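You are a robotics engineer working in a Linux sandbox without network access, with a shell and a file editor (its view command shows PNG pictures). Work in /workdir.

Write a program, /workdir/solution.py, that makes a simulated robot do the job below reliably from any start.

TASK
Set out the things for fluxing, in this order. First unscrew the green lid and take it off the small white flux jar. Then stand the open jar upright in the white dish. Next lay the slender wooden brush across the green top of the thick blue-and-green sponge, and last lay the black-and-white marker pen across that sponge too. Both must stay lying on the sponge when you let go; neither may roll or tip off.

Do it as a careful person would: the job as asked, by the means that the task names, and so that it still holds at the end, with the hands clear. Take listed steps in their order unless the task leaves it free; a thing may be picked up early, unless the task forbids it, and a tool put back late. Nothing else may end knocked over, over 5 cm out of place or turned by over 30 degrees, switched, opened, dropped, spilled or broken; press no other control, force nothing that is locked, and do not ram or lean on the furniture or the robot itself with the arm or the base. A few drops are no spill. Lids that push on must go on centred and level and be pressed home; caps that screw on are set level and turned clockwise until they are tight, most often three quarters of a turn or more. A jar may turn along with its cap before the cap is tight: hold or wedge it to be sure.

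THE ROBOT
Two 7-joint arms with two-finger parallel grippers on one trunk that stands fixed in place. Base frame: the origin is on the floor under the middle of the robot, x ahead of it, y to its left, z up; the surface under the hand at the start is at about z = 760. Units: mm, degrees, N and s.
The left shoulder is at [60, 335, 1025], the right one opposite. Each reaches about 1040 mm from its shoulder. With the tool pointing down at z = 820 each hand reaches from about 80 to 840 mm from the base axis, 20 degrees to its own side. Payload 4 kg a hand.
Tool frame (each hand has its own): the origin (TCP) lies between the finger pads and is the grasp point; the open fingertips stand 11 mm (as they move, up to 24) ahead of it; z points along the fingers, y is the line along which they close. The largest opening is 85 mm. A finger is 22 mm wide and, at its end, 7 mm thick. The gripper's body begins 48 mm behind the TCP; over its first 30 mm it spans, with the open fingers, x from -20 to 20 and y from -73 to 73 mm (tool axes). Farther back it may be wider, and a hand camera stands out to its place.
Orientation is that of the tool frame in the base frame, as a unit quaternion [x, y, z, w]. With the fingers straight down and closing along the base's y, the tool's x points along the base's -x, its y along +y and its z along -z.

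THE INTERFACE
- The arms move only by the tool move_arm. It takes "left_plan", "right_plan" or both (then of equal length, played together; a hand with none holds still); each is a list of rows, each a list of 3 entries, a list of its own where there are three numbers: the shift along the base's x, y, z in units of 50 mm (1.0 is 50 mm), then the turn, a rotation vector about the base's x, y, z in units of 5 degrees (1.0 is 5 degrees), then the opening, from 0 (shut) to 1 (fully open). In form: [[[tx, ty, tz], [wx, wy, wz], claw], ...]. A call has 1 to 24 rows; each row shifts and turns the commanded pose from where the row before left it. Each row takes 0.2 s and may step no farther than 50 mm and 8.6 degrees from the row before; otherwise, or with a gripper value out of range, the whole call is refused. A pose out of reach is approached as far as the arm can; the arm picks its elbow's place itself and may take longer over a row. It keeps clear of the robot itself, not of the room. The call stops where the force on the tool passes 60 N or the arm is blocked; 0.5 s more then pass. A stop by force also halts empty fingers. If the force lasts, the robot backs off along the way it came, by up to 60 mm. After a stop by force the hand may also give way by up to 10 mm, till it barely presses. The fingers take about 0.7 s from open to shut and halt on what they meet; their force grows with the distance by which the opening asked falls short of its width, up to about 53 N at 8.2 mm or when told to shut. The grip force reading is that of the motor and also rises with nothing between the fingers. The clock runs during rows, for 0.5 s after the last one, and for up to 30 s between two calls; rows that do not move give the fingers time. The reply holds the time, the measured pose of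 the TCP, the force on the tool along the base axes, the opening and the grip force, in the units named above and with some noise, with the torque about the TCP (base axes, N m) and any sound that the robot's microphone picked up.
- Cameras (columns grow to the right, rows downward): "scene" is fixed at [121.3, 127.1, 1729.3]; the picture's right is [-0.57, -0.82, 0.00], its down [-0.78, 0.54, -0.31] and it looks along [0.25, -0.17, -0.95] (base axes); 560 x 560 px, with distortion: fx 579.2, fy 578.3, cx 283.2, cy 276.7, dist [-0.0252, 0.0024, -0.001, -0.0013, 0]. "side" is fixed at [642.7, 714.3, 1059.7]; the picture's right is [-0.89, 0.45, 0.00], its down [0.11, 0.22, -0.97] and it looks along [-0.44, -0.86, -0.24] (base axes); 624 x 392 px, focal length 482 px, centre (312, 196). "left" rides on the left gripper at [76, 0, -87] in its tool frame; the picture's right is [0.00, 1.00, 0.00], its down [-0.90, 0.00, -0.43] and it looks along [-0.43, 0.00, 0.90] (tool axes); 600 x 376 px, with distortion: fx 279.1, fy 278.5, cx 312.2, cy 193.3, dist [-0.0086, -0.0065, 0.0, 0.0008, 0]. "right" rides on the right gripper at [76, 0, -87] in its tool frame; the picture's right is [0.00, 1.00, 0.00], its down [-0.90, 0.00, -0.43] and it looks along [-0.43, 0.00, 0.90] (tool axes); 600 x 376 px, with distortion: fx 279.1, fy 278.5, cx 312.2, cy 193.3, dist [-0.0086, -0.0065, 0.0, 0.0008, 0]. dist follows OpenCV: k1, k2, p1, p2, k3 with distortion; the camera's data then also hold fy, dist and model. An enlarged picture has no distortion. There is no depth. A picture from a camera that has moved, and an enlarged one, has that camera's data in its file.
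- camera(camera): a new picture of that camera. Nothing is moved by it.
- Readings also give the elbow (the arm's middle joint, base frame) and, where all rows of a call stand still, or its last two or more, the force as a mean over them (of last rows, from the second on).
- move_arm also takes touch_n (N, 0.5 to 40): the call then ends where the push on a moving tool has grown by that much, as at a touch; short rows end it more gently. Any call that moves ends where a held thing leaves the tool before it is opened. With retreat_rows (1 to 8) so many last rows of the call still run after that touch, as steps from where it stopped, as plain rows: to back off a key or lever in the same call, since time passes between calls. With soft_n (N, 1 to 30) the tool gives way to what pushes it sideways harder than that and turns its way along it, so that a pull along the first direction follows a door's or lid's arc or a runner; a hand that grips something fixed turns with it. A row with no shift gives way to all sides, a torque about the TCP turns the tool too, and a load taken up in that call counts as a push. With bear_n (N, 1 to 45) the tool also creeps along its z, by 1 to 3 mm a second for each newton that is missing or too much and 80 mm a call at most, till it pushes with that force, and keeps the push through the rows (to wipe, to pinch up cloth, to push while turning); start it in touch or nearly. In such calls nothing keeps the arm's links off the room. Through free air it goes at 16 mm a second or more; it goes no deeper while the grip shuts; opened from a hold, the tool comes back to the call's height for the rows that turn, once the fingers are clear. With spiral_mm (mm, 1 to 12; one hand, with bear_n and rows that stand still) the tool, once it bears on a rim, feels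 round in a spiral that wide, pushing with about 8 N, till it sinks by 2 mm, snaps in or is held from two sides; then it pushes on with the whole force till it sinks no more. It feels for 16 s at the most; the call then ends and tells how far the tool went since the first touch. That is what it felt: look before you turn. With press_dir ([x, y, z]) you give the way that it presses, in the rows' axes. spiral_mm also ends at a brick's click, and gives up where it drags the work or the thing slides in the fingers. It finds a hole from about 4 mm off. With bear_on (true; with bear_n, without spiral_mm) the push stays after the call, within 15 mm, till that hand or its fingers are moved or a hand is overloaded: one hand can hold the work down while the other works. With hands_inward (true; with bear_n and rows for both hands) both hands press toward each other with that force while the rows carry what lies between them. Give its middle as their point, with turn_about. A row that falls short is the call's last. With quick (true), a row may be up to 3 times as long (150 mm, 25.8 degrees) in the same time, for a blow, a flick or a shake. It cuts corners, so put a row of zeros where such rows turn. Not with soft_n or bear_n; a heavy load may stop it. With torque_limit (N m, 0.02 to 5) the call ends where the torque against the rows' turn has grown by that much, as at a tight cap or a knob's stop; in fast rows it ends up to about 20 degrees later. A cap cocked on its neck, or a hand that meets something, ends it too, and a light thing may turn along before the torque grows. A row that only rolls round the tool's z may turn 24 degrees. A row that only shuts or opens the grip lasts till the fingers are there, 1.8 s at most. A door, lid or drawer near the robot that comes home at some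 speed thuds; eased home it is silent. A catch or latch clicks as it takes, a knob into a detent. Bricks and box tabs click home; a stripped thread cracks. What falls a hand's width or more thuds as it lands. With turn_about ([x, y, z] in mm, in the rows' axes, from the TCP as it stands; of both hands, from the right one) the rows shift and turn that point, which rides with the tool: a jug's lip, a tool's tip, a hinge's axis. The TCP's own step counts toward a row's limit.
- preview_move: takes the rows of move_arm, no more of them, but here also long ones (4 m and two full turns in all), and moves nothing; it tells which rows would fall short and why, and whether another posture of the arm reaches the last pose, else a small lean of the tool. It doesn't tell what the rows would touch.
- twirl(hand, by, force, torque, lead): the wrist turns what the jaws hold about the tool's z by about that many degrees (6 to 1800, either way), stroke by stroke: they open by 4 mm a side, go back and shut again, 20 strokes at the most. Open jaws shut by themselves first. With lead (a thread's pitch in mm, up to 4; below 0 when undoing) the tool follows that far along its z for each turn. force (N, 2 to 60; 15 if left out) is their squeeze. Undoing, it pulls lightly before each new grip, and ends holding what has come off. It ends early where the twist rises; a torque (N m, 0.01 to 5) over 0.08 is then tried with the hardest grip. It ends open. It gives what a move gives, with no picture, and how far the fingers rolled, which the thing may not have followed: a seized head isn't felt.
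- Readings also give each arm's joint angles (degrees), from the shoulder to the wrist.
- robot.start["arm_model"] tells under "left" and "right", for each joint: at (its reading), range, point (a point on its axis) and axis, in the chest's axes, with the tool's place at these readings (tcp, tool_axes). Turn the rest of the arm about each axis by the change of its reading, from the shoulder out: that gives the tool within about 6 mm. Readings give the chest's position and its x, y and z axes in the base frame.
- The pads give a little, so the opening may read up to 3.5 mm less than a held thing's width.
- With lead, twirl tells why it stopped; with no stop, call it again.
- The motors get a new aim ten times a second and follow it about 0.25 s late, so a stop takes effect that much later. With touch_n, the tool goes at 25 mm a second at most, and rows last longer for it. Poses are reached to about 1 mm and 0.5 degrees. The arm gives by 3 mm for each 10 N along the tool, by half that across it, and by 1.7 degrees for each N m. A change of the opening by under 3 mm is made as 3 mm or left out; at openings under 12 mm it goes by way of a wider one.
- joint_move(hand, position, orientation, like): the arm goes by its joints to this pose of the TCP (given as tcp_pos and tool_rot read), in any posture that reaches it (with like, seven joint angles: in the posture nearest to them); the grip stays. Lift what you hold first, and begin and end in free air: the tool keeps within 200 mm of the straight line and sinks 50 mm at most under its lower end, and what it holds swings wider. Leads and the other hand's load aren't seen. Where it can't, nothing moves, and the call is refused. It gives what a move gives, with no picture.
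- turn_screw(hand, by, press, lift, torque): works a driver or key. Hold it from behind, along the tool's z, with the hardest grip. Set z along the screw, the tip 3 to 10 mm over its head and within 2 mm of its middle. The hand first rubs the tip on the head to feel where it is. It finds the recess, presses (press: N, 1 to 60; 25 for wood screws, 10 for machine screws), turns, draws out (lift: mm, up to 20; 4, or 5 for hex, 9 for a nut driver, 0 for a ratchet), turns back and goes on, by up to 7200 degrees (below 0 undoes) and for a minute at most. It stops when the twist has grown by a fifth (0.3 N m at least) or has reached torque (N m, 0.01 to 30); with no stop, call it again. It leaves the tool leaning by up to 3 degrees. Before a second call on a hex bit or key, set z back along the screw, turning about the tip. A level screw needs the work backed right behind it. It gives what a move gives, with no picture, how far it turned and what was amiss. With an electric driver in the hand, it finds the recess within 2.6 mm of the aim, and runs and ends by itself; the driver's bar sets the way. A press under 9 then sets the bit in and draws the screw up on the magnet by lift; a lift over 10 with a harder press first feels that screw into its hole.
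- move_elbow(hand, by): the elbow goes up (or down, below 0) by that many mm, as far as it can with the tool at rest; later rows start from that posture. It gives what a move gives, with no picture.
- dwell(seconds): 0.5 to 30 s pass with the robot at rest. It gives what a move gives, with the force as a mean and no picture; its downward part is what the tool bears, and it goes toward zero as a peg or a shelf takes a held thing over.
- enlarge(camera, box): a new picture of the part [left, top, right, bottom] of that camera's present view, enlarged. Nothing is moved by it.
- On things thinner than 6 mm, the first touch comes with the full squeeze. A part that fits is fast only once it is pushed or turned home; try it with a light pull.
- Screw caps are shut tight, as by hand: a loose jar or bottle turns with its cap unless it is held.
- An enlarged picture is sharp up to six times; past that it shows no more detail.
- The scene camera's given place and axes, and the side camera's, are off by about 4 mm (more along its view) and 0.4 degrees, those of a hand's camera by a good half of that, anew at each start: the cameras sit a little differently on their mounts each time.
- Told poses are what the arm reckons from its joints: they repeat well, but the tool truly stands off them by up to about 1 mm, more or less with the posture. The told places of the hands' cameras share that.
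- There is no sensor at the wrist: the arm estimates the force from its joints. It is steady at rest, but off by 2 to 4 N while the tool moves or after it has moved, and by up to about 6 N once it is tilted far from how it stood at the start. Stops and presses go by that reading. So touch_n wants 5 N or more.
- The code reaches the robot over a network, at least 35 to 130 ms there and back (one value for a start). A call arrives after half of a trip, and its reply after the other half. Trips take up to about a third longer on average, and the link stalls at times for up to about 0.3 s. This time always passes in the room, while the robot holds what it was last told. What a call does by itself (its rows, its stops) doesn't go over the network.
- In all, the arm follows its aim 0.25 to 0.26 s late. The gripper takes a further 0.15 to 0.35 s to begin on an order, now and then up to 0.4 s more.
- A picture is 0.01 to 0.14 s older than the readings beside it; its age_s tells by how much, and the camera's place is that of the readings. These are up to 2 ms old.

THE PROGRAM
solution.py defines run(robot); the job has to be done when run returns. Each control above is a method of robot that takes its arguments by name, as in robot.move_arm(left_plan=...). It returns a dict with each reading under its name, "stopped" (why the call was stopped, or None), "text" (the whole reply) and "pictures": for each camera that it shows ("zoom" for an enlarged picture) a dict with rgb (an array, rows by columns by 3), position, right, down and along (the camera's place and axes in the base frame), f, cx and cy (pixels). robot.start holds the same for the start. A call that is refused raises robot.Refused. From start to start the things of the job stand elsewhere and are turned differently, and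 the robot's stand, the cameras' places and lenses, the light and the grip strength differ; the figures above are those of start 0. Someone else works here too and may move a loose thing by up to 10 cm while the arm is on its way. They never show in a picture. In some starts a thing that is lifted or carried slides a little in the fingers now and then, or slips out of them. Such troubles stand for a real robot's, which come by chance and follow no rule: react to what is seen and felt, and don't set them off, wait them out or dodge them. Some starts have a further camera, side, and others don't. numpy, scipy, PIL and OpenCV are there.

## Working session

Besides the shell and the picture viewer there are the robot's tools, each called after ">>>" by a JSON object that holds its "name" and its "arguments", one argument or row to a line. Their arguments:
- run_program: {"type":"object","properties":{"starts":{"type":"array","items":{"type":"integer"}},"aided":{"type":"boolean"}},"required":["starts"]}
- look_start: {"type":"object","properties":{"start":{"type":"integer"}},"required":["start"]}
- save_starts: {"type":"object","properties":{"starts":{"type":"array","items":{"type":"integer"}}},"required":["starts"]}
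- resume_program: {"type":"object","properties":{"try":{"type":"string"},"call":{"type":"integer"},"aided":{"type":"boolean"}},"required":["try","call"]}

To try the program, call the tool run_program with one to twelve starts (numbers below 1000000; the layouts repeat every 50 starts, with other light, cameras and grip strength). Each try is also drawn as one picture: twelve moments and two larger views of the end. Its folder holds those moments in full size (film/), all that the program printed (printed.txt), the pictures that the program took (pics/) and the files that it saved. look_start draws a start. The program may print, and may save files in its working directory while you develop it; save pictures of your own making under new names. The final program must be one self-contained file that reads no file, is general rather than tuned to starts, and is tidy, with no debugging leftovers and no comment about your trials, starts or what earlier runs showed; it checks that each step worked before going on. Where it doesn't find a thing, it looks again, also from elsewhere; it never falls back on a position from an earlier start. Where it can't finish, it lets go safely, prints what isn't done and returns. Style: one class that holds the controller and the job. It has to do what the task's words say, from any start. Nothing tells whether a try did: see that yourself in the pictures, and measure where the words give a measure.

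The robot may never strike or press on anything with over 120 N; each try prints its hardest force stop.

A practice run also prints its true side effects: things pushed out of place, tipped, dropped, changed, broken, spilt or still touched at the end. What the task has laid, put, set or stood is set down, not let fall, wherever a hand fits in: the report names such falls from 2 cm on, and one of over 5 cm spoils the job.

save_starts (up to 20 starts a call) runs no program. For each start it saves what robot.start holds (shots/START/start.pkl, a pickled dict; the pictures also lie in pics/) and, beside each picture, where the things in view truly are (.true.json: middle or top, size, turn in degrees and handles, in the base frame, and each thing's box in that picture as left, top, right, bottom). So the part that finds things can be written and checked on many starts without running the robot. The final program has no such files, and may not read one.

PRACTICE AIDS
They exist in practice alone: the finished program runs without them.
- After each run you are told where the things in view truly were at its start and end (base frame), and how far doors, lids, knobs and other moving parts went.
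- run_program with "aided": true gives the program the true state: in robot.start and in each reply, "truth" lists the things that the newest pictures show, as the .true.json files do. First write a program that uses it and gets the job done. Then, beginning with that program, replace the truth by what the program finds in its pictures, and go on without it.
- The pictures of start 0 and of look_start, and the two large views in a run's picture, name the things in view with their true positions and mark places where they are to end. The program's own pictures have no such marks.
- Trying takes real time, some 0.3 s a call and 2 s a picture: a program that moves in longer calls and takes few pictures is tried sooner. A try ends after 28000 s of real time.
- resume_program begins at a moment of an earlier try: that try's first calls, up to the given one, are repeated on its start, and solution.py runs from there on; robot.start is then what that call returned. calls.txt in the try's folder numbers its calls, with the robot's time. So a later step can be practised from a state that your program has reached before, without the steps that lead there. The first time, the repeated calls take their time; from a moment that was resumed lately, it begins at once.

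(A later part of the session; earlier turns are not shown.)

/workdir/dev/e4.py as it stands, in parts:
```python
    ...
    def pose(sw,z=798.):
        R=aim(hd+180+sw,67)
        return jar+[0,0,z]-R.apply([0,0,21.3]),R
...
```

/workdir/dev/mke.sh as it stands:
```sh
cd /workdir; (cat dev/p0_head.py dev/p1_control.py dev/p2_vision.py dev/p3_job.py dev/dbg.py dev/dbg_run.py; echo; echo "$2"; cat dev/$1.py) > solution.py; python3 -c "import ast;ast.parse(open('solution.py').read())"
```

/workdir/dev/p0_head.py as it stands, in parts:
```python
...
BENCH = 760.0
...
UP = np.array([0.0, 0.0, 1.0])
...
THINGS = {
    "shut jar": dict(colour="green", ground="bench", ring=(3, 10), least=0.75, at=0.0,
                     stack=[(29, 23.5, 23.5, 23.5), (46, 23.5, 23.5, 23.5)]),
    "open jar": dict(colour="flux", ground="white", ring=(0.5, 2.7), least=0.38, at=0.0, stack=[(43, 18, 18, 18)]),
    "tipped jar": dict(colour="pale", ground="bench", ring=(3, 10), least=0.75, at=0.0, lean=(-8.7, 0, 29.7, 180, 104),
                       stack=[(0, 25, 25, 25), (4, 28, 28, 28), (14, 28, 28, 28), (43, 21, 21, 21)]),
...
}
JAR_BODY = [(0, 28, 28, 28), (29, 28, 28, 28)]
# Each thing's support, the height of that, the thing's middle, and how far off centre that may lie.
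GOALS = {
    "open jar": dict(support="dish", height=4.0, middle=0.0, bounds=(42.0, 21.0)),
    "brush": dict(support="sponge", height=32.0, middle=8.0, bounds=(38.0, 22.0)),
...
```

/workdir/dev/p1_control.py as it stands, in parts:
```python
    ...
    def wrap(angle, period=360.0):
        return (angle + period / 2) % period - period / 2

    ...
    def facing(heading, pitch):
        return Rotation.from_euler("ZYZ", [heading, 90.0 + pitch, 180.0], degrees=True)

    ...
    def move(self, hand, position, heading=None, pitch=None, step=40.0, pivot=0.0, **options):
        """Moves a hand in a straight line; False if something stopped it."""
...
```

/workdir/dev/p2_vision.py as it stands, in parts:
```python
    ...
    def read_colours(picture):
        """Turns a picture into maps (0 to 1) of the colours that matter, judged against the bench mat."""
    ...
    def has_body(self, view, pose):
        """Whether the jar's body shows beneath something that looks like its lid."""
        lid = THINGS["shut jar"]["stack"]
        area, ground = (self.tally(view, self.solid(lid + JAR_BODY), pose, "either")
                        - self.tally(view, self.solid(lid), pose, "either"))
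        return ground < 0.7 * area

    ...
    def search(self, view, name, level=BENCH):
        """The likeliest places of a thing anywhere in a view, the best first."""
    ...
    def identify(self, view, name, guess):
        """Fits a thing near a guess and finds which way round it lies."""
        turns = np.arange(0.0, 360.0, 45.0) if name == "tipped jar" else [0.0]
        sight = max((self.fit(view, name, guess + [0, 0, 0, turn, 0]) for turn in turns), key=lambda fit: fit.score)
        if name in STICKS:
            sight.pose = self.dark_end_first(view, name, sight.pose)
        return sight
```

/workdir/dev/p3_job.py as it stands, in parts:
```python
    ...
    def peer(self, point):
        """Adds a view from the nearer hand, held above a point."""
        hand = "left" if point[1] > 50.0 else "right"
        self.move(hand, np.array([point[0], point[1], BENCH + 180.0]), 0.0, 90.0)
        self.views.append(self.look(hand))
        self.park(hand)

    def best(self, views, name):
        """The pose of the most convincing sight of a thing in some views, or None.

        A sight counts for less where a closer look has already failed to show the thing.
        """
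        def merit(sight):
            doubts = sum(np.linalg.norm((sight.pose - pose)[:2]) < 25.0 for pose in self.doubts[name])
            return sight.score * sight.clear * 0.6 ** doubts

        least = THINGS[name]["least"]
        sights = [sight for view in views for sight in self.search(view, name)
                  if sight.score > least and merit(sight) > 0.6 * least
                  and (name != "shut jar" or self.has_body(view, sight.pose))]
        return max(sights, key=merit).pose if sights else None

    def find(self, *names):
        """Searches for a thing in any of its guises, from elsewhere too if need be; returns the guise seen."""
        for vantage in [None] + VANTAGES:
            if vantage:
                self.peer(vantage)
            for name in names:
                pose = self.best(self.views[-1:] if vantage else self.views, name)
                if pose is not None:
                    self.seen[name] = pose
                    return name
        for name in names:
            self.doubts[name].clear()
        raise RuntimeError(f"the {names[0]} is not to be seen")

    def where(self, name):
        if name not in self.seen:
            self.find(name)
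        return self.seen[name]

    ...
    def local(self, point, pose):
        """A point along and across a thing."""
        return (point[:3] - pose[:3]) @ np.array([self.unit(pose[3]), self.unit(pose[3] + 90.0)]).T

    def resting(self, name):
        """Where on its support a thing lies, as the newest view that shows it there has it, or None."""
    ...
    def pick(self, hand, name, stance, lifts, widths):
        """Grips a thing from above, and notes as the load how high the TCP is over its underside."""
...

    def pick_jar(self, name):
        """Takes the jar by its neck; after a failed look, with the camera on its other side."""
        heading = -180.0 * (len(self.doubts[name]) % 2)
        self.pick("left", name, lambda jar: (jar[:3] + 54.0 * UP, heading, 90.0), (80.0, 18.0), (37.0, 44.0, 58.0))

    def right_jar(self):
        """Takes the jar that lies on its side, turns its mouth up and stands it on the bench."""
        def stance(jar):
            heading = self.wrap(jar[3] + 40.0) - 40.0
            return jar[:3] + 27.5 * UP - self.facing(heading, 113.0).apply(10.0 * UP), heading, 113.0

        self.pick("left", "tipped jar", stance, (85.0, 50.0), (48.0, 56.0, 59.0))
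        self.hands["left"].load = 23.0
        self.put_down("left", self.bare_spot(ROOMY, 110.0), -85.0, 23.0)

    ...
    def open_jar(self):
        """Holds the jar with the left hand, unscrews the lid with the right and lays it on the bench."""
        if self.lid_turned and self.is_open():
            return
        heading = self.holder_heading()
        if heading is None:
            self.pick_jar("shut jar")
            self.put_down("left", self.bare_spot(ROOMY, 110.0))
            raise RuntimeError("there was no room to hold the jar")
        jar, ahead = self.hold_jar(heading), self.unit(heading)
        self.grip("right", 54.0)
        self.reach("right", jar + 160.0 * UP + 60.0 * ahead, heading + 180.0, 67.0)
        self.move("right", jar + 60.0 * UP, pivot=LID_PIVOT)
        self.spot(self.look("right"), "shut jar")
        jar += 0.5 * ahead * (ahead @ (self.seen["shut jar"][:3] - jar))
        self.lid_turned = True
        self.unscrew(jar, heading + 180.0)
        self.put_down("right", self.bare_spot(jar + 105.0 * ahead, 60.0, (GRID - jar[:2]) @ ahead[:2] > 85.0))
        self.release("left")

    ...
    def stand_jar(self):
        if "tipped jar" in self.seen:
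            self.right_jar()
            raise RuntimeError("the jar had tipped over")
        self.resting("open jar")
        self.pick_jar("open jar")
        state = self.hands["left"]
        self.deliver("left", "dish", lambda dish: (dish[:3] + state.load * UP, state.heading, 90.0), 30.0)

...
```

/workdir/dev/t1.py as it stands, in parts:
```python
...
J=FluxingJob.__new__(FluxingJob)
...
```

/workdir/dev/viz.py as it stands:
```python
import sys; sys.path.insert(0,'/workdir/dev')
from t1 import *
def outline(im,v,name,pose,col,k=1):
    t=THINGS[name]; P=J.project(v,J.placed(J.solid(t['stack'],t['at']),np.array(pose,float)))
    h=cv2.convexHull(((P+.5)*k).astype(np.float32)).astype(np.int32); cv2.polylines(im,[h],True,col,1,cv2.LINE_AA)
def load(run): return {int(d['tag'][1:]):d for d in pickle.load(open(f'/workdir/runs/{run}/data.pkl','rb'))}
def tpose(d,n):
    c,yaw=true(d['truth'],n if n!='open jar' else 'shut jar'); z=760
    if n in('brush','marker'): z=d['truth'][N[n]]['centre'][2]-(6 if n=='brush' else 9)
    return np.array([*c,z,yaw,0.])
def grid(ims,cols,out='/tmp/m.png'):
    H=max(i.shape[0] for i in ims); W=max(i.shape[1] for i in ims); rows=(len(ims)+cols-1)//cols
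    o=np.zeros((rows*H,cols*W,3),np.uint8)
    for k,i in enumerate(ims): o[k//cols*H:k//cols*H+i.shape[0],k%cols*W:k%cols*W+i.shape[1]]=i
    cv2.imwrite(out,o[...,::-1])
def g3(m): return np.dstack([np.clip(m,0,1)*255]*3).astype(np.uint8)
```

```bash
cd /workdir/dev; cat > /tmp/v.py <<'E'
import sys; sys.path.insert(0,'/workdir/dev')
from viz import *
ims=[]
for run,cs in (('019_start0',(78,83,85)),('019_start5',(74,80,82)),('019_start6',(103,107,109))):
    D=load(run)
    for c in cs:
        im=D[c]['pic']['rgb'].copy(); cv2.putText(im,f'{run} {c}',(5,15),0,0.5,(255,255,0)); ims.append(im)
grid(ims,3)
E
python3 /tmp/v.py
```

```text
(no output)
```

View /tmp/m.png

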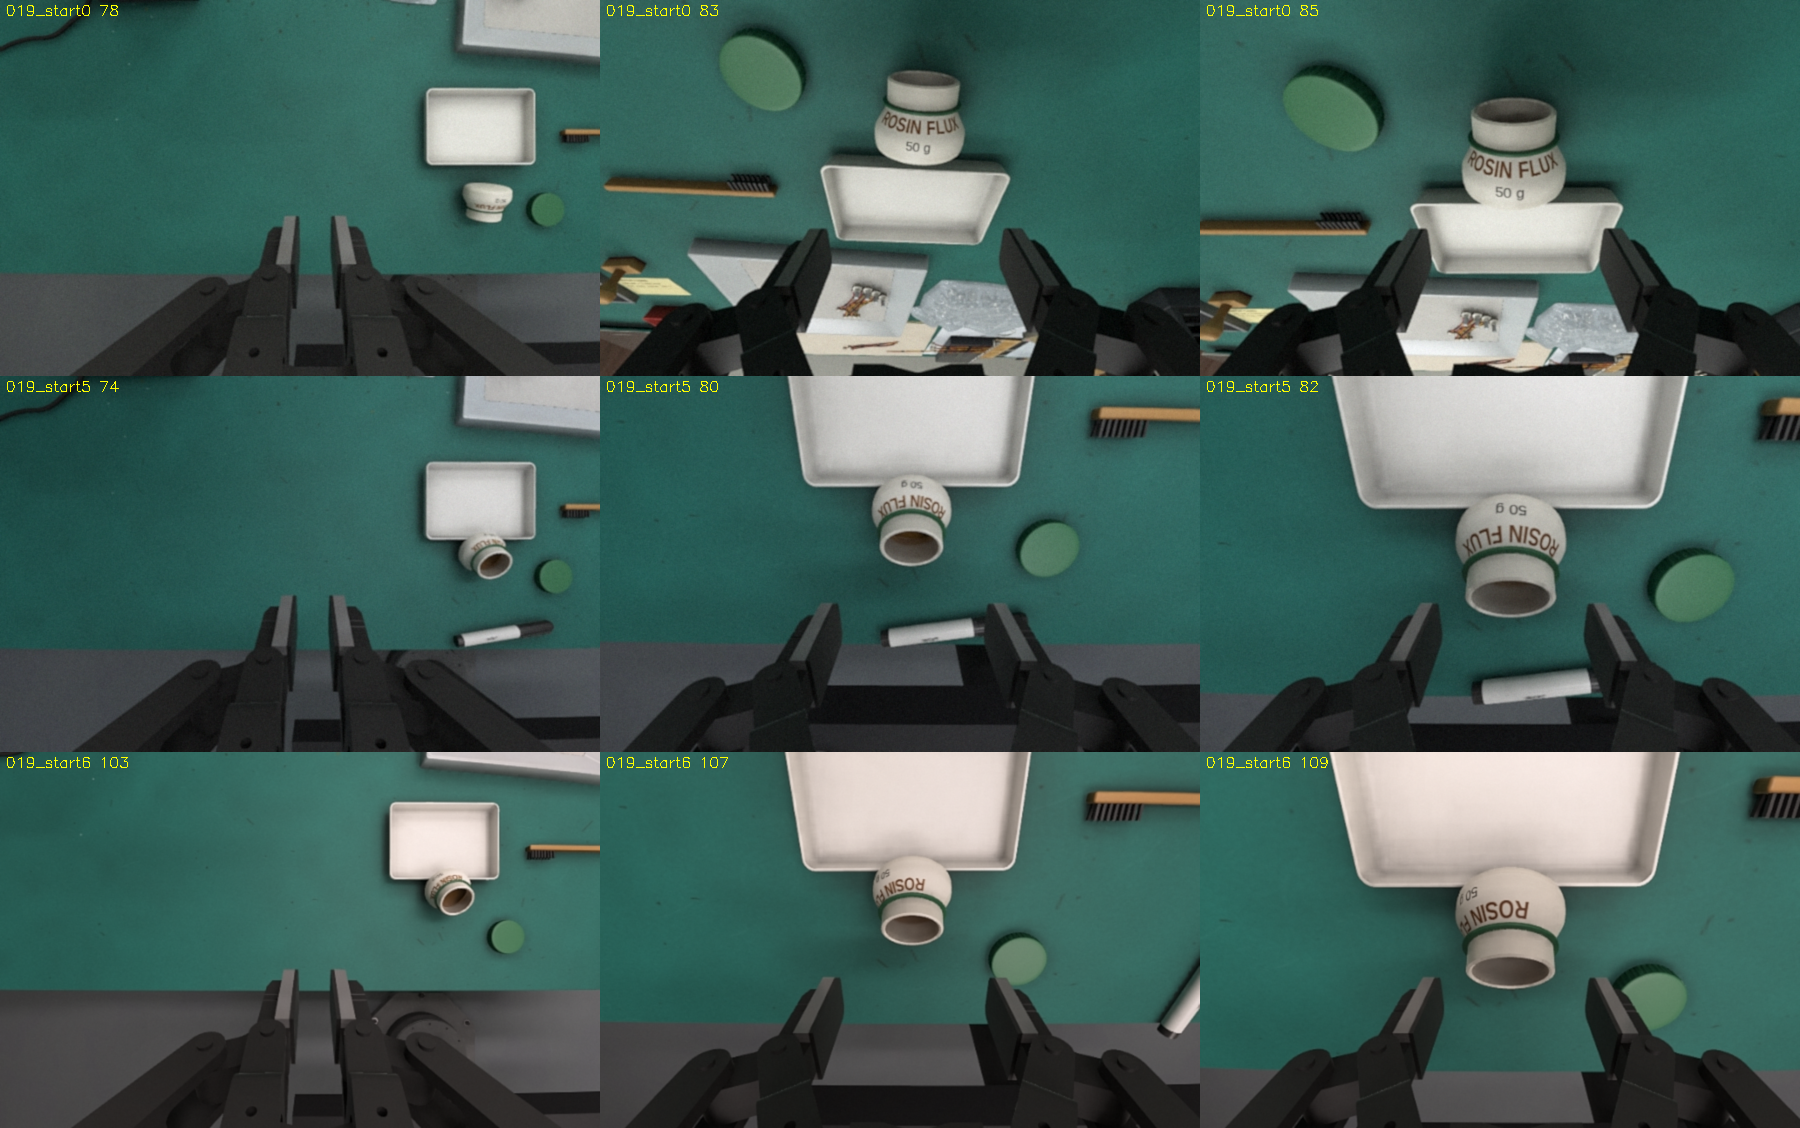

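```bash
cd /workdir/dev; python3 - <<'E'
s=open('p0_head.py').read()
s=s.replace('''    "tipped jar": dict(''','''    "leaning jar": dict(colour="flux", ground="pale", ring=(0.5, 2.7), least=0.38, at=0.0, lean=(-24.7, 0, 14.3, 180, 35),
                        stack=[(43, 18, 18, 18)]),
    "tipped jar": dict(''')
open('p0_head.py','w').write(s)
s=open('p2_vision.py').read()
s=s.replace('''if name == "tipped jar" else [0.0]''','''if "lean" in THINGS[name] else [0.0]''')
open('p2_vision.py','w').write(s)
E
cat > t11.py <<'E'
from viz import *
for g in sys.argv[1:]:
  THINGS['leaning jar']['ground']=g; print(g)
  for run in ('019_start3','019_start5','019_start6'):
    D=load(run); seen=set()
    for c,d in D.items():
        t=d['truth']['flux jar']
        if not 25<t.get('tilt',0)<50: continue
        key=(d['cam'],tuple(np.round(np.array(d['pic']['position'])/15)))
        if key in seen: continue
        seen.add(key); v=J.read_colours(d['pic']); o=[]
        for n in ('open jar','leaning jar'):
            S=J.search(v,n)
            o.append([(tuple(int(x) for x in (s.pose[:2]-t['centre'][:2]).round()),int(s.pose[3]%360),round(float(s.score),2),round(float(s.clear),2)) for s in S if s.score>0.2][:2])
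        if o[0] or o[1] or abs(d['pic']['position'][1]-200)<300: print(run[-6:],c,d['cam'],np.round(d['pic']['position']),*o)
E
python3 t11.py white
```

```text
white
start3 72 scene [ 284.  237. 1661.] [((-13, -1), 0, 0.47, 0.42), ((222, -358), 0, 0.33, 0.02)] [((-11, 0), 3, 0.66, 0.44), ((218, -353), 49, 0.47, 0.02)]
start3 73 left [ 432.  430. 1162.] [((283, -33), 0, 0.33, 0.4), ((-19, -11), 0, 0.22, 0.33)] [((273, -30), 316, 0.87, 2.51), ((-14, -1), 189, 0.44, 0.73)]
start3 74 right [ 432. -428. 1162.] [((216, -384), 0, 0.43, 0.0), ((127, -745), 0, 0.32, 0.01)] [((267, -627), 43, 0.61, -0.6), ((214, -388), 226, 0.41, 0.01)]
start3 76 left [ 497.  179. 1029.] [] []
start3 79 right [ 495. -148. 1027.] [] [((71, -175), 185, 0.24, 0.0)]
start3 82 left [ 696.  100. 1030.] [((96, -134), 0, 0.36, 0.01), ((314, -60), 0, 0.25, 0.47)] [((103, -220), 164, 0.49, 0.06), ((102, -132), 161, 0.42, 0.02)]
start3 85 right [ 695. -299. 1028.] [((232, -376), 0, 0.43, 0.0), ((98, -193), 0, 0.32, 0.0)] [((109, -289), 138, 0.79, -0.0), ((105, -203), 206, 0.63, 0.0)]
start3 88 right [ 526. -449. 1028.] [((158, -702), 0, 0.23, 0.0)] [((154, -700), 185, 0.28, 0.0)]
start3 91 left [ 577.  399. 1026.] [] []
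start3 106 right [ 696. -298. 1027.] [((233, -377), 0, 0.42, 0.01), ((98, -192), 0, 0.32, 0.0)] [((105, -203), 206, 0.64, 0.0), ((105, -203), 203, 0.63, 0.0)]
start3 109 right [ 525. -448. 1028.] [((158, -703), 0, 0.22, 0.0)] [((154, -700), 185, 0.29, 0.0)]
start3 154 left [ 576.  399. 1028.] [] []
start3 166 left [ 696.  100. 1027.] [((95, -135), 0, 0.38, 0.01), ((314, -61), 0, 0.25, 0.47)] [((103, -220), 164, 0.49, 0.06), ((103, -220), 165, 0.47, 0.06)]
start3 205 right [ 495. -150. 1028.] [] [((71, -175), 185, 0.25, 0.0)]
start3 223 left [ 496.  178. 1027.] [] []
start5 73 scene [ 128. -163. 1732.] [((3, 10), 0, 0.64, 0.55), ((231, -364), 0, 0.45, 0.06)] [((1, 7), 172, 0.83, 0.64), ((228, -364), 182, 0.48, 0.06)]
start5 74 left [ 433.  430. 1161.] [((-13, -6), 0, 0.42, 0.41), ((63, -115), 0, 0.22, 0.01)] [((-11, -1), 185, 0.72, 0.77), ((63, -117), 267, 0.28, 0.02)]
start5 75 right [ 432. -431. 1161.] [((209, -392), 0, 0.47, 0.0), ((98, -776), 0, 0.32, 0.0)] [((208, -396), 236, 0.48, -0.04), ((94, -770), 322, 0.38, 0.0)]
start5 78 left [521. 210. 982.] [((-20, -2), 0, 0.32, 0.37)] [((-10, -1), 178, 0.64, 0.77)]
start5 80 left [498. 198. 982.] [((-18, -1), 0, 0.36, 0.42)] [((-10, -1), 177, 0.67, 0.86)]
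start5 82 left [500. 198. 920.] [((-21, -2), 0, 0.21, 0.27)] [((-10, -1), 177, 0.44, 0.53)]
start6 102 scene [  90.   -9. 1696.] [((-17, -2), 0, 0.65, 0.55), ((202, -370), 0, 0.41, 0.02)] [((-21, -4), 178, 0.87, 0.74), ((199, -368), 172, 0.42, 0.03)]
start6 103 left [ 432.  430. 1162.] [((-11, -6), 0, 0.56, 0.47), ((-295, -174), 0, 0.54, 0.0)] [((-294, -188), 270, 2.53, 0.0), ((-12, -2), 179, 0.84, 0.81)]
start6 104 right [ 433. -430. 1161.] [((58, -869), 0, 0.41, -0.0), ((153, -806), 0, 0.33, 0.08)] [((171, -948), 318, 1.34, -1.15), ((57, -868), 266, 0.39, 0.0)]
start6 107 left [553. 246. 981.] [((-20, -2), 0, 0.4, 0.39), ((63, -122), 0, 0.26, 0.0)] [((-13, -2), 177, 0.82, 0.77), ((-210, 193), 92, 0.46, 0.0)]
start6 109 left [550. 245. 920.] [((-21, -2), 0, 0.27, 0.31), ((-116, 116), 0, 0.21, 0.0)] [((-12, -2), 177, 0.68, 0.56), ((-99, 107), 1, 0.36, 0.0)]
start6 116 left [ 495.  180. 1027.] [((-16, 0), 0, 0.56, 0.5)] [((-347, -321), 263, 15.17, -0.37), ((-13, -3), 177, 0.86, 0.9)]
start6 122 left [ 695.   99. 1027.] [((222, -336), 0, 0.61, -0.53), ((85, -149), 0, 0.32, -0.0)] [((-163, -507), 272, 7.2, 0.0), ((224, -326), 7, 0.61, 0.12)]
start6 125 right [ 696. -299. 1026.] [((227, -712), 0, 0.5, 0.03), ((227, -389), 0, 0.32, 0.03)] [((226, -707), 270, 0.7, -0.02), ((90, -297), 200, 0.41, -0.0)]
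start6 131 left [ 576.  400. 1028.] [((-21, -9), 0, 0.26, 0.37)] [((-284, -208), 272, 4.99, 0.0), ((-13, -1), 184, 0.68, 0.87)]
```

```bash
cd /workdir/runs; grep -h 'RESTING open jar \[' 01[24]_start*/log.txt | sed 's/.*\[//; s/\]//' | awk '{a=($1<0?-$1:$1); b=($2<0?-$2:$2); if(a>A)A=a; if(b>B)B=b; n++} END{print n,A,B}'; for s in 015_start*; do echo $s; grep -E 'TRUE jar|RESTING|DROP' $s/log.txt | awk '/DROP/{f=1} f' | uniq | cut -c7-70 | tr '\n' ';' | cut -c1-1500; echo; done 2>/dev/null | head -8
```

```text
  
015_start0
T DROP open jar 62 moving;TRUE jar [503.0, 195.0, 789.0] 87.0 12;TRUE jar [510.0, 196.0, 785.0] 84.0 0;RESTING open jar [-3.8 10. ];TRUE jar [510.0, 193.0, 785.0] 84.0 0;TRUE jar [510.0, 194.0, 811.0] 84.0 0;TRUE jar [394.0, 197.0, 812.0] 84.0 0;T DROP open jar 44 moving;TRUE jar [419.0, 171.0, 785.0] 114.0 104;

015_start3
T DROP open jar 59 moving;TRUE jar [446.0, 151.0, 792.0] 87.0 25;RESTING open jar [-2.3 16.4];TRUE jar [447.0, 148.0, 792.0] 86.0 25;TRUE jar [445.0, 149.0, 817.0] 86.0 25;TRUE jar [352.0, 141.0, 812.0] 86.0 25;T DROP open jar 32 moving;TRUE jar [462.0, 152.0, 785.0] 80.0 0;RESTING open jar [2.9 7.5];TRUE jar [462.0, 151.0, 811.0] 80.0 0;TRUE jar [348.0, 151.0, 812.0] 80.0 0;T DROP open jar 44 still;TRUE jar [428.0, 151.0, 811.0] 80.0 0;TRUE jar [445.0, 151.0, 792.0] 79.0 26;TRUE jar [447.0, 152.0, 792.0] 81.0 24;TRUE jar [460.0, 153.0, 785.0] 79.0 0;RESTING open jar [4.8 9.5];TRUE jar [460.0, 152.0, 811.0] 79.0 0;TRUE jar [366.0, 152.0, 812.0] 79.0 0;T DROP open jar 26 still;TRUE jar [446.0, 151.0, 811.0] 79.0 0;TRUE jar [451.0, 152.0, 785.0] 79.0 0;RESTING open jar [ 2.9 18.7];TRUE jar [451.0, 150.0, 785.0] 79.0 0;TRUE jar [452.0, 150.0, 811.0] 79.0 0;TRUE jar [333.0, 149.0, 805.0] 79.0 0;T DROP open jar 59 still;TRUE jar [414.0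, 150.0, 808.0] 79.0 0;TRUE jar [364.0, 160.0, 785.0] 87.0 104;

015_start4
T DROP open jar 39 moving;TRUE jar [557.0, 146.0, 785.0] 89.0 0;RESTING open jar [-2.9 12.9];TRUE jar [557.0, 143.0, 785.0] 89.0 0;TRUE jar [556.0, 144.0, 810.0] 89.0 0;TRUE jar [444.0, 145.0, 812.0] 89.0 0;T DROP open jar 44 still;TRUE jar [524.0, 146.0, 811.0] 89.0 0;TRUE jar [557.0, 144.0, 785.0] 105.0 0;RESTING open jar [-4.7 12.6];TRUE jar [558.0, 143.0, 810.0] 105.0 0;TRUE jar [429.0, 146.0, 811.0] 105.0 0;T DROP open jar 59 still;TRUE jar [509.0, 147.0, 811.0] 105.0 0;TRUE jar [459.0, 147.0, 785.0] 86.0 104;
```

```bash
cd /workdir/dev; python3 - <<'E'
s=open('p0_head.py').read()
a=s.index('    "leaning jar"'); b=s.index('    "tipped jar"')
s=s[:a]+s[b:]
s=s.replace('bounds=(42.0, 21.0)','bounds=(12.0, 12.0)')
s=s.replace('JAR_BODY = [(0, 28, 28, 28), (29, 28, 28, 28)]\n','JAR_BODY = [(0, 28, 28, 28), (29, 28, 28, 28)]\nDISH_RIM = np.array([75.0, 52.5])\n')
open('p0_head.py','w').write(s)
s=open('p3_job.py').read()
def rep(a,b):
    global s
    assert s.count(a)==1,a
    s=s.replace(a,b)
rep('''        """Adds a view from the nearer hand, held above a point."""
        hand = "left" if point[1] > 50.0 else "right"
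        self.move(hand, np.array([point[0], point[1], BENCH + 180.0]), 0.0, 90.0)
''','''        """Adds a closer view of a point from the nearer hand."""
        hand = "left" if point[1] > 50.0 else "right"
        self.move(hand, np.array([point[0] - 100.0, point[1], BENCH + 170.0]), 0.0, 65.0)
''')
a=s.index('    def best(self'); b=s.index('    def find(self')
s=s[:a]+'''    def doubted(self, name, pose):
        """How often a closer look has failed to show a thing at a place."""
        return sum(np.linalg.norm((pose - other)[:2]) < 25.0 for other in self.doubts[name])

    def plausible(self, view, name, pose):
        """The shut jar has a body beneath its lid, and the open one only tips over on the dish's rim."""
        if name == "shut jar":
            return self.has_body(view, pose)
        return name != "tipped jar" or np.linalg.norm(self.local(pose, self.where("dish"))) < 220.0

    def best(self, views, name):
        """The pose of the most convincing sight of a thing in some views, or None."""
        def merit(sight):
            return sight.score * sight.clear * 0.6 ** self.doubted(name, sight.pose)

        least = THINGS[name]["least"]
        sights = [sight for view in views for sight in self.search(view, name)
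                  if sight.score > least and merit(sight) > 0.6 * least and self.plausible(view, name, sight.pose)]
        return max(sights, key=merit).pose if sights else None

'''+s[b:]
a=s.index('    def pick_jar(self'); b=s.index('    def right_jar(self')
s=s[:a]+'''    def pick_jar(self, name):
        """Takes the jar by its neck. Beside the dish, one that looked wrong from above may lean on the rim."""
        heading, pitch, dish = 0.0, 90.0, self.where("dish")
        place = self.local(self.where(name), dish)
        along, across = np.clip(place, -DISH_RIM, DISH_RIM) - place
        if self.doubted(name, self.seen[name]) % 2 and 10.0 < np.hypot(along, across) < 55.0:
            heading, pitch = self.wrap(dish[3] + np.degrees(np.arctan2(across, along)) + 40.0) - 40.0, 55.0
        mouth = 25.0 * np.cos(np.radians(pitch)) + 43.0 * np.sin(np.radians(pitch))
        offset = mouth * UP - self.facing(heading, pitch).apply(11.0 * UP)
        self.pick("left", name, lambda jar: (jar[:3] + offset, heading, pitch), (80.0, 18.0), (37.0, 44.0, 58.0))
        self.hands["left"].load = 54.0

'''+s[b:]
rep('stance, (85.0, 50.0), (48.0','stance, (85.0,), (48.0')
rep('''        self.resting("open jar")
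        self.pick_jar''','''        self.pick_jar''')
open('p3_job.py','w').write(s)
E
sh mke.sh e8 'DROPS={"open jar":(4,45,72)}; ONLY="jar"; MOVING=0.6; MAXR=12; SEED=0'
```

```text
(no output)
```

>>> {"name": "run_program", "arguments": {
  "starts": [0,3,5,6],
  "aided": true
}}

```text
start 0: the program ran to its end; ended at 191 s after 140 calls; force stops 0; side effects: flux jar was dropped, not set down; flux jar was let fall 5 cm into its place; picture: runs/020_start0/film.png
truly, at the start (base frame, mm): flux jar middle [400.0, 200.0, 781.0], turned 90.0 degrees; white weighing dish top [520.0, 200.0, 762.0], turned 90.0 degrees; flux brush middle [509.0, 0.0, 766.0], turned 90.0 degrees; bench sponge middle [352.0, -337.0, 776.0]; marker pen middle [476.0, -182.0, 769.0], turned 109.0 degrees; flux jar lid middle [400.0, 200.0, 800.0], turned 90.0 degrees; weighing dish middle [520.0, 200.0, 770.0], turned 90.0 degrees; inspection stamp middle [675.0, -170.0, 788.0], turned 100.0 degrees; clean filter cassette middle [725.0, -300.0, 766.0], turned 90.0 degrees; potentiometer shaft middle [717.0, 133.0, 780.0], turned to 150.0 degrees (shut 0.0, open 300.0); potentiometer shaft middle [722.0, 148.0, 780.0], turned to 150.0 degrees (shut 0.0, open 300.0); potentiometer shaft middle [733.0, 160.0, 780.0], turned to 150.0 degrees (shut 0.0, open 300.0); wired potentiometer middle [721.0, 132.0, 769.0], turned 165.0 degrees; wired potentiometer middle [725.0, 147.0, 769.0], turned 158.0 degrees; wired potentiometer middle [736.0, 158.0, 769.0], turned 151.0 degrees; potentiometer shaft middle [748.0, 170.0, 780.0], turned to 150.0 degrees (shut 0.0, open 300.0)
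truly, at the end (base frame, mm): flux jar middle [420.0, 321.0, 781.0], turned 83.0 degrees; white weighing dish top [520.0, 200.0, 762.0], turned 90.0 degrees; flux brush middle [509.0, 0.0, 766.0], turned 90.0 degrees; bench sponge middle [352.0, -337.0, 776.0]; marker pen middle [476.0, -182.0, 769.0], turned 109.0 degrees; weighing dish middle [520.0, 200.0, 770.0], turned 90.0 degrees; flux jar lid middle [403.0, 101.0, 766.0], turned 47.0 degrees
truly, parts that move: potentiometer shaft turns from 0 (shut) to 300 (open) degrees: 150 at the start, 150 to 150 on the way, 150 at the end; potentiometer shaft turns from 0 (shut) to 300 (open) degrees: 150 at the start, 150 to 150 on the way, 150 at the end; potentiometer shaft turns from 0 (shut) to 300 (open) degrees: 150 at the start, 150 to 150 on the way, 150 at the end; potentiometer shaft turns from 0 (shut) to 300 (open) degrees: 150 at the start, 150 to 150 on the way, 150 at the end; potentiometer shaft turns from 0 (shut) to 300 (open) degrees: 150 at the start, 150 to 150 on the way, 150 at the end; lead wire turns from 0 (shut) to 100 (open) degrees: -0.1 at the start, -0.1 to -0.1 on the way, -0.1 at the end; lead wire turns from 0 (shut) to 100 (open) degrees: -0.1 at the start, -0.1 to -0.1 on the way, -0.1 at the end; lead wire turns from 0 (shut) to 100 (open) degrees: 0.1 at the start, 0.1 to 0.1 on the way, 0.1 at the end
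Not done or not confirmed: stand the jar in the dish; lay the brush on the sponge; lay the marker on the sponge

start 3: the program ran to its end; ended at 394 s after 209 calls; force stops 0; side effects: flux jar tipped; picture: runs/020_start3/film.png
truly, at the start (base frame, mm): flux jar middle [350.0, 150.0, 781.0], turned 90.0 degrees; white weighing dish top [470.0, 150.0, 762.0], turned 90.0 degrees; flux brush middle [459.0, -50.0, 766.0], turned 90.0 degrees; bench sponge middle [327.0, -240.0, 776.0]; marker pen middle [323.0, -96.0, 769.0], turned -81.0 degrees; inspection stamp middle [625.0, -220.0, 788.0], turned 100.0 degrees; weighing dish middle [470.0, 150.0, 770.0], turned 90.0 degrees; flux jar lid middle [350.0, 150.0, 800.0], turned 90.0 degrees; potentiometer shaft middle [684.0, 225.0, 778.0], turned to 150.0 degrees (shut 0.0, open 300.0); potentiometer shaft middle [672.0, 98.0, 780.0], turned to 150.0 degrees (shut 0.0, open 300.0); potentiometer shaft middle [698.0, 241.0, 778.0], turned to 150.0 degrees (shut 0.0, open 300.0); potentiometer shaft middle [683.0, 110.0, 780.0], turned to 150.0 degrees (shut 0.0, open 300.0); bagged potentiometer middle [688.0, 225.0, 766.0], turned 178.0 degrees; potentiometer shaft middle [667.0, 83.0, 780.0], turned to 150.0 degrees (shut 0.0, open 300.0); bagged potentiometer middle [690.0, 257.0, 769.0], turned 5.0 degrees; potentiometer shaft middle [698.0, 120.0, 780.0], turned to 150.0 degrees (shut 0.0, open 300.0)
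truly, at the end (base frame, mm): flux jar middle [370.0, 167.0, 785.0], turned 69.0 degrees; white weighing dish top [470.0, 150.0, 762.0], turned 90.0 degrees; flux brush middle [459.0, -50.0, 766.0], turned 90.0 degrees; bench sponge middle [327.0, -240.0, 776.0]; marker pen middle [323.0, -96.0, 769.0], turned -81.0 degrees; extractor fan middle [689.0, 620.0, 860.0], turned to -0.0 degrees (shut 0.0, open 360.0); clean filter cassette middle [675.0, -350.0, 766.0], turned 90.0 degrees; weighing dish middle [470.0, 150.0, 770.0], turned 90.0 degrees; inspection stamp middle [625.0, -220.0, 788.0], turned 100.0 degrees; fume extractor middle [700.0, 620.0, 847.0], turned 90.0 degrees; ink pad middle [710.0, -485.0, 765.0], turned -180.0 degrees; potentiometer shaft middle [707.0, 281.0, 778.0], turned to 150.0 degrees (shut 0.0, open 300.0); bagged potentiometer middle [722.0, 342.0, 768.0], turned 30.0 degrees; bagged potentiometer middle [690.0, 257.0, 769.0], turned 5.0 degrees; bagged potentiometer middle [711.0, 299.0, 768.0], turned -70.0 degrees; bagged potentiometer middle [718.0, 320.0, 766.0], turned -37.0 degrees
truly, parts that move: potentiometer shaft turns from 0 (shut) to 300 (open) degrees: 150 at the start, 150 to 150 on the way, 150 at the end; potentiometer shaft turns from 0 (shut) to 300 (open) degrees: 150 at the start, 150 to 150 on the way, 150 at the end; potentiometer shaft turns from 0 (shut) to 300 (open) degrees: 150 at the start, 150 to 150 on the way, 150 at the end; potentiometer shaft turns from 0 (shut) to 300 (open) degrees: 150 at the start, 150 to 150 on the way, 150 at the end; potentiometer shaft turns from 0 (shut) to 300 (open) degrees: 150 at the start, 150 to 150 on the way, 150 at the end; potentiometer shaft turns from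 0 (shut) to 300 (open) degrees: 150 at the start, 150 to 150 on the way, 150 at the end; extractor fan turns from 0 (shut) to 360 (open) degrees: -0 at the start, -0 to -0 on the way, -0 at the end; potentiometer shaft turns from 0 (shut) to 300 (open) degrees: 150 at the start, 150 to 150 on the way, 150 at the end
Not done or not confirmed: stand the jar in the dish; lay the brush on the sponge; lay the marker on the sponge

start 5: the program ran to its end; ended at 253 s after 168 calls; force stops 0; side effects: none; picture: runs/020_start5/film.png
truly, at the start (base frame, mm): flux jar middle [400.0, 200.0, 781.0], turned 90.0 degrees; white weighing dish top [520.0, 200.0, 762.0], turned 90.0 degrees; flux brush middle [509.0, 0.0, 766.0], turned 90.0 degrees; bench sponge middle [434.0, -344.0, 776.0]; marker pen middle [334.0, 161.0, 769.0], turned -81.0 degrees; flux jar lid middle [400.0, 200.0, 800.0], turned 90.0 degrees; weighing dish middle [520.0, 200.0, 770.0], turned 90.0 degrees; inspection stamp middle [675.0, -170.0, 788.0], turned 100.0 degrees; clean filter cassette middle [725.0, -300.0, 766.0], turned 90.0 degrees; potentiometer shaft middle [722.0, 148.0, 780.0], turned to 150.0 degrees (shut 0.0, open 300.0); potentiometer shaft middle [718.0, 133.0, 780.0], turned to 150.0 degrees (shut 0.0, open 300.0); potentiometer shaft middle [734.0, 275.0, 778.0], turned to 150.0 degrees (shut 0.0, open 300.0); potentiometer shaft middle [733.0, 160.0, 780.0], turned to 150.0 degrees (shut 0.0, open 300.0); wired potentiometer middle [726.0, 146.0, 769.0], turned 158.0 degrees; batch card middle [760.0, -190.0, 760.0], turned 93.0 degrees; wired potentiometer middle [721.0, 132.0, 769.0], turned 165.0 degrees
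truly, at the end (base frame, mm): flux jar middle [524.0, 199.0, 785.0], turned 126.0 degrees; white weighing dish top [520.0, 200.0, 762.0], turned 90.0 degrees; flux brush middle [509.0, 0.0, 766.0], turned 90.0 degrees; bench sponge middle [434.0, -344.0, 776.0]; marker pen middle [334.0, 161.0, 769.0], turned -81.0 degrees; weighing dish middle [520.0, 200.0, 770.0], turned 90.0 degrees; flux jar lid middle [415.0, 90.0, 766.0], turned 48.0 degrees
truly, parts that move: potentiometer shaft turns from 0 (shut) to 300 (open) degrees: 150 at the start, 150 to 150 on the way, 150 at the end; potentiometer shaft turns from 0 (shut) to 300 (open) degrees: 150 at the start, 150 to 150 on the way, 150 at the end; potentiometer shaft turns from 0 (shut) to 300 (open) degrees: 150 at the start, 150 to 150 on the way, 150 at the end; potentiometer shaft turns from 0 (shut) to 300 (open) degrees: 150 at the start, 150 to 150 on the way, 150 at the end; lead wire turns from 0 (shut) to 100 (open) degrees: -0.1 at the start, -0.1 to -0.1 on the way, -0.1 at the end; lead wire turns from 0 (shut) to 100 (open) degrees: -0.1 at the start, -0.1 to -0.1 on the way, -0.1 at the end; lead wire turns from 0 (shut) to 100 (open) degrees: -0.4 at the start, -0.4 to -0.4 on the way, -0.4 at the end
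All done.

start 6: the program ran to its end; ended at 264 s after 176 calls; force stops 0; side effects: none; picture: runs/020_start6/film.png
truly, at the start (base frame, mm): flux jar middle [450.0, 250.0, 781.0], turned 90.0 degrees; white weighing dish top [570.0, 250.0, 762.0], turned 90.0 degrees; flux brush middle [559.0, 50.0, 766.0], turned 90.0 degrees; bench sponge middle [396.0, -198.0, 776.0]; marker pen middle [421.0, -20.0, 769.0], turned -9.0 degrees; flux jar lid middle [450.0, 250.0, 800.0], turned 90.0 degrees; weighing dish middle [570.0, 250.0, 770.0], turned 90.0 degrees; inspection stamp middle [725.0, -120.0, 788.0], turned 100.0 degrees; potentiometer shaft middle [767.0, 183.0, 780.0], turned to 150.0 degrees (shut 0.0, open 300.0); potentiometer shaft middle [772.0, 198.0, 780.0], turned to 150.0 degrees (shut 0.0, open 300.0); potentiometer shaft middle [783.0, 210.0, 780.0], turned to 150.0 degrees (shut 0.0, open 300.0); wired potentiometer middle [771.0, 182.0, 769.0], turned 165.0 degrees; wired potentiometer middle [775.0, 197.0, 769.0], turned 158.0 degrees; clean filter cassette middle [775.0, -250.0, 766.0], turned 90.0 degrees; wired potentiometer middle [786.0, 208.0, 769.0], turned 151.0 degrees; potentiometer shaft middle [798.0, 220.0, 780.0], turned to 150.0 degrees (shut 0.0, open 300.0)
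truly, at the end (base frame, mm): flux jar middle [575.0, 248.0, 785.0], turned 157.0 degrees; white weighing dish top [572.0, 250.0, 762.0], turned 90.0 degrees; flux brush middle [559.0, 50.0, 766.0], turned 90.0 degrees; bench sponge middle [396.0, -198.0, 776.0]; marker pen middle [421.0, -20.0, 769.0], turned -9.0 degrees; weighing dish middle [572.0, 250.0, 770.0], turned 90.0 degrees; flux jar lid middle [445.0, 151.0, 766.0], turned 48.0 degrees
truly, parts that move: potentiometer shaft turns from 0 (shut) to 300 (open) degrees: 150 at the start, 150 to 150 on the way, 150 at the end; potentiometer shaft turns from 0 (shut) to 300 (open) degrees: 150 at the start, 150 to 150 on the way, 150 at the end; potentiometer shaft turns from 0 (shut) to 300 (open) degrees: 150 at the start, 150 to 150 on the way, 150 at the end; potentiometer shaft turns from 0 (shut) to 300 (open) degrees: 150 at the start, 150 to 150 on the way, 150 at the end; potentiometer shaft turns from 0 (shut) to 300 (open) degrees: 150 at the start, 150 to 150 on the way, 150 at the end; lead wire turns from 0 (shut) to 100 (open) degrees: -0.1 at the start, -0.1 to -0.1 on the way, -0.1 at the end; lead wire turns from 0 (shut) to 100 (open) degrees: -0.1 at the start, -0.1 to -0.1 on the way, -0.1 at the end; lead wire turns from 0 (shut) to 100 (open) degrees: 0.1 at the start, 0.1 to 0.1 on the way, 0.1 at the end
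All done.
```

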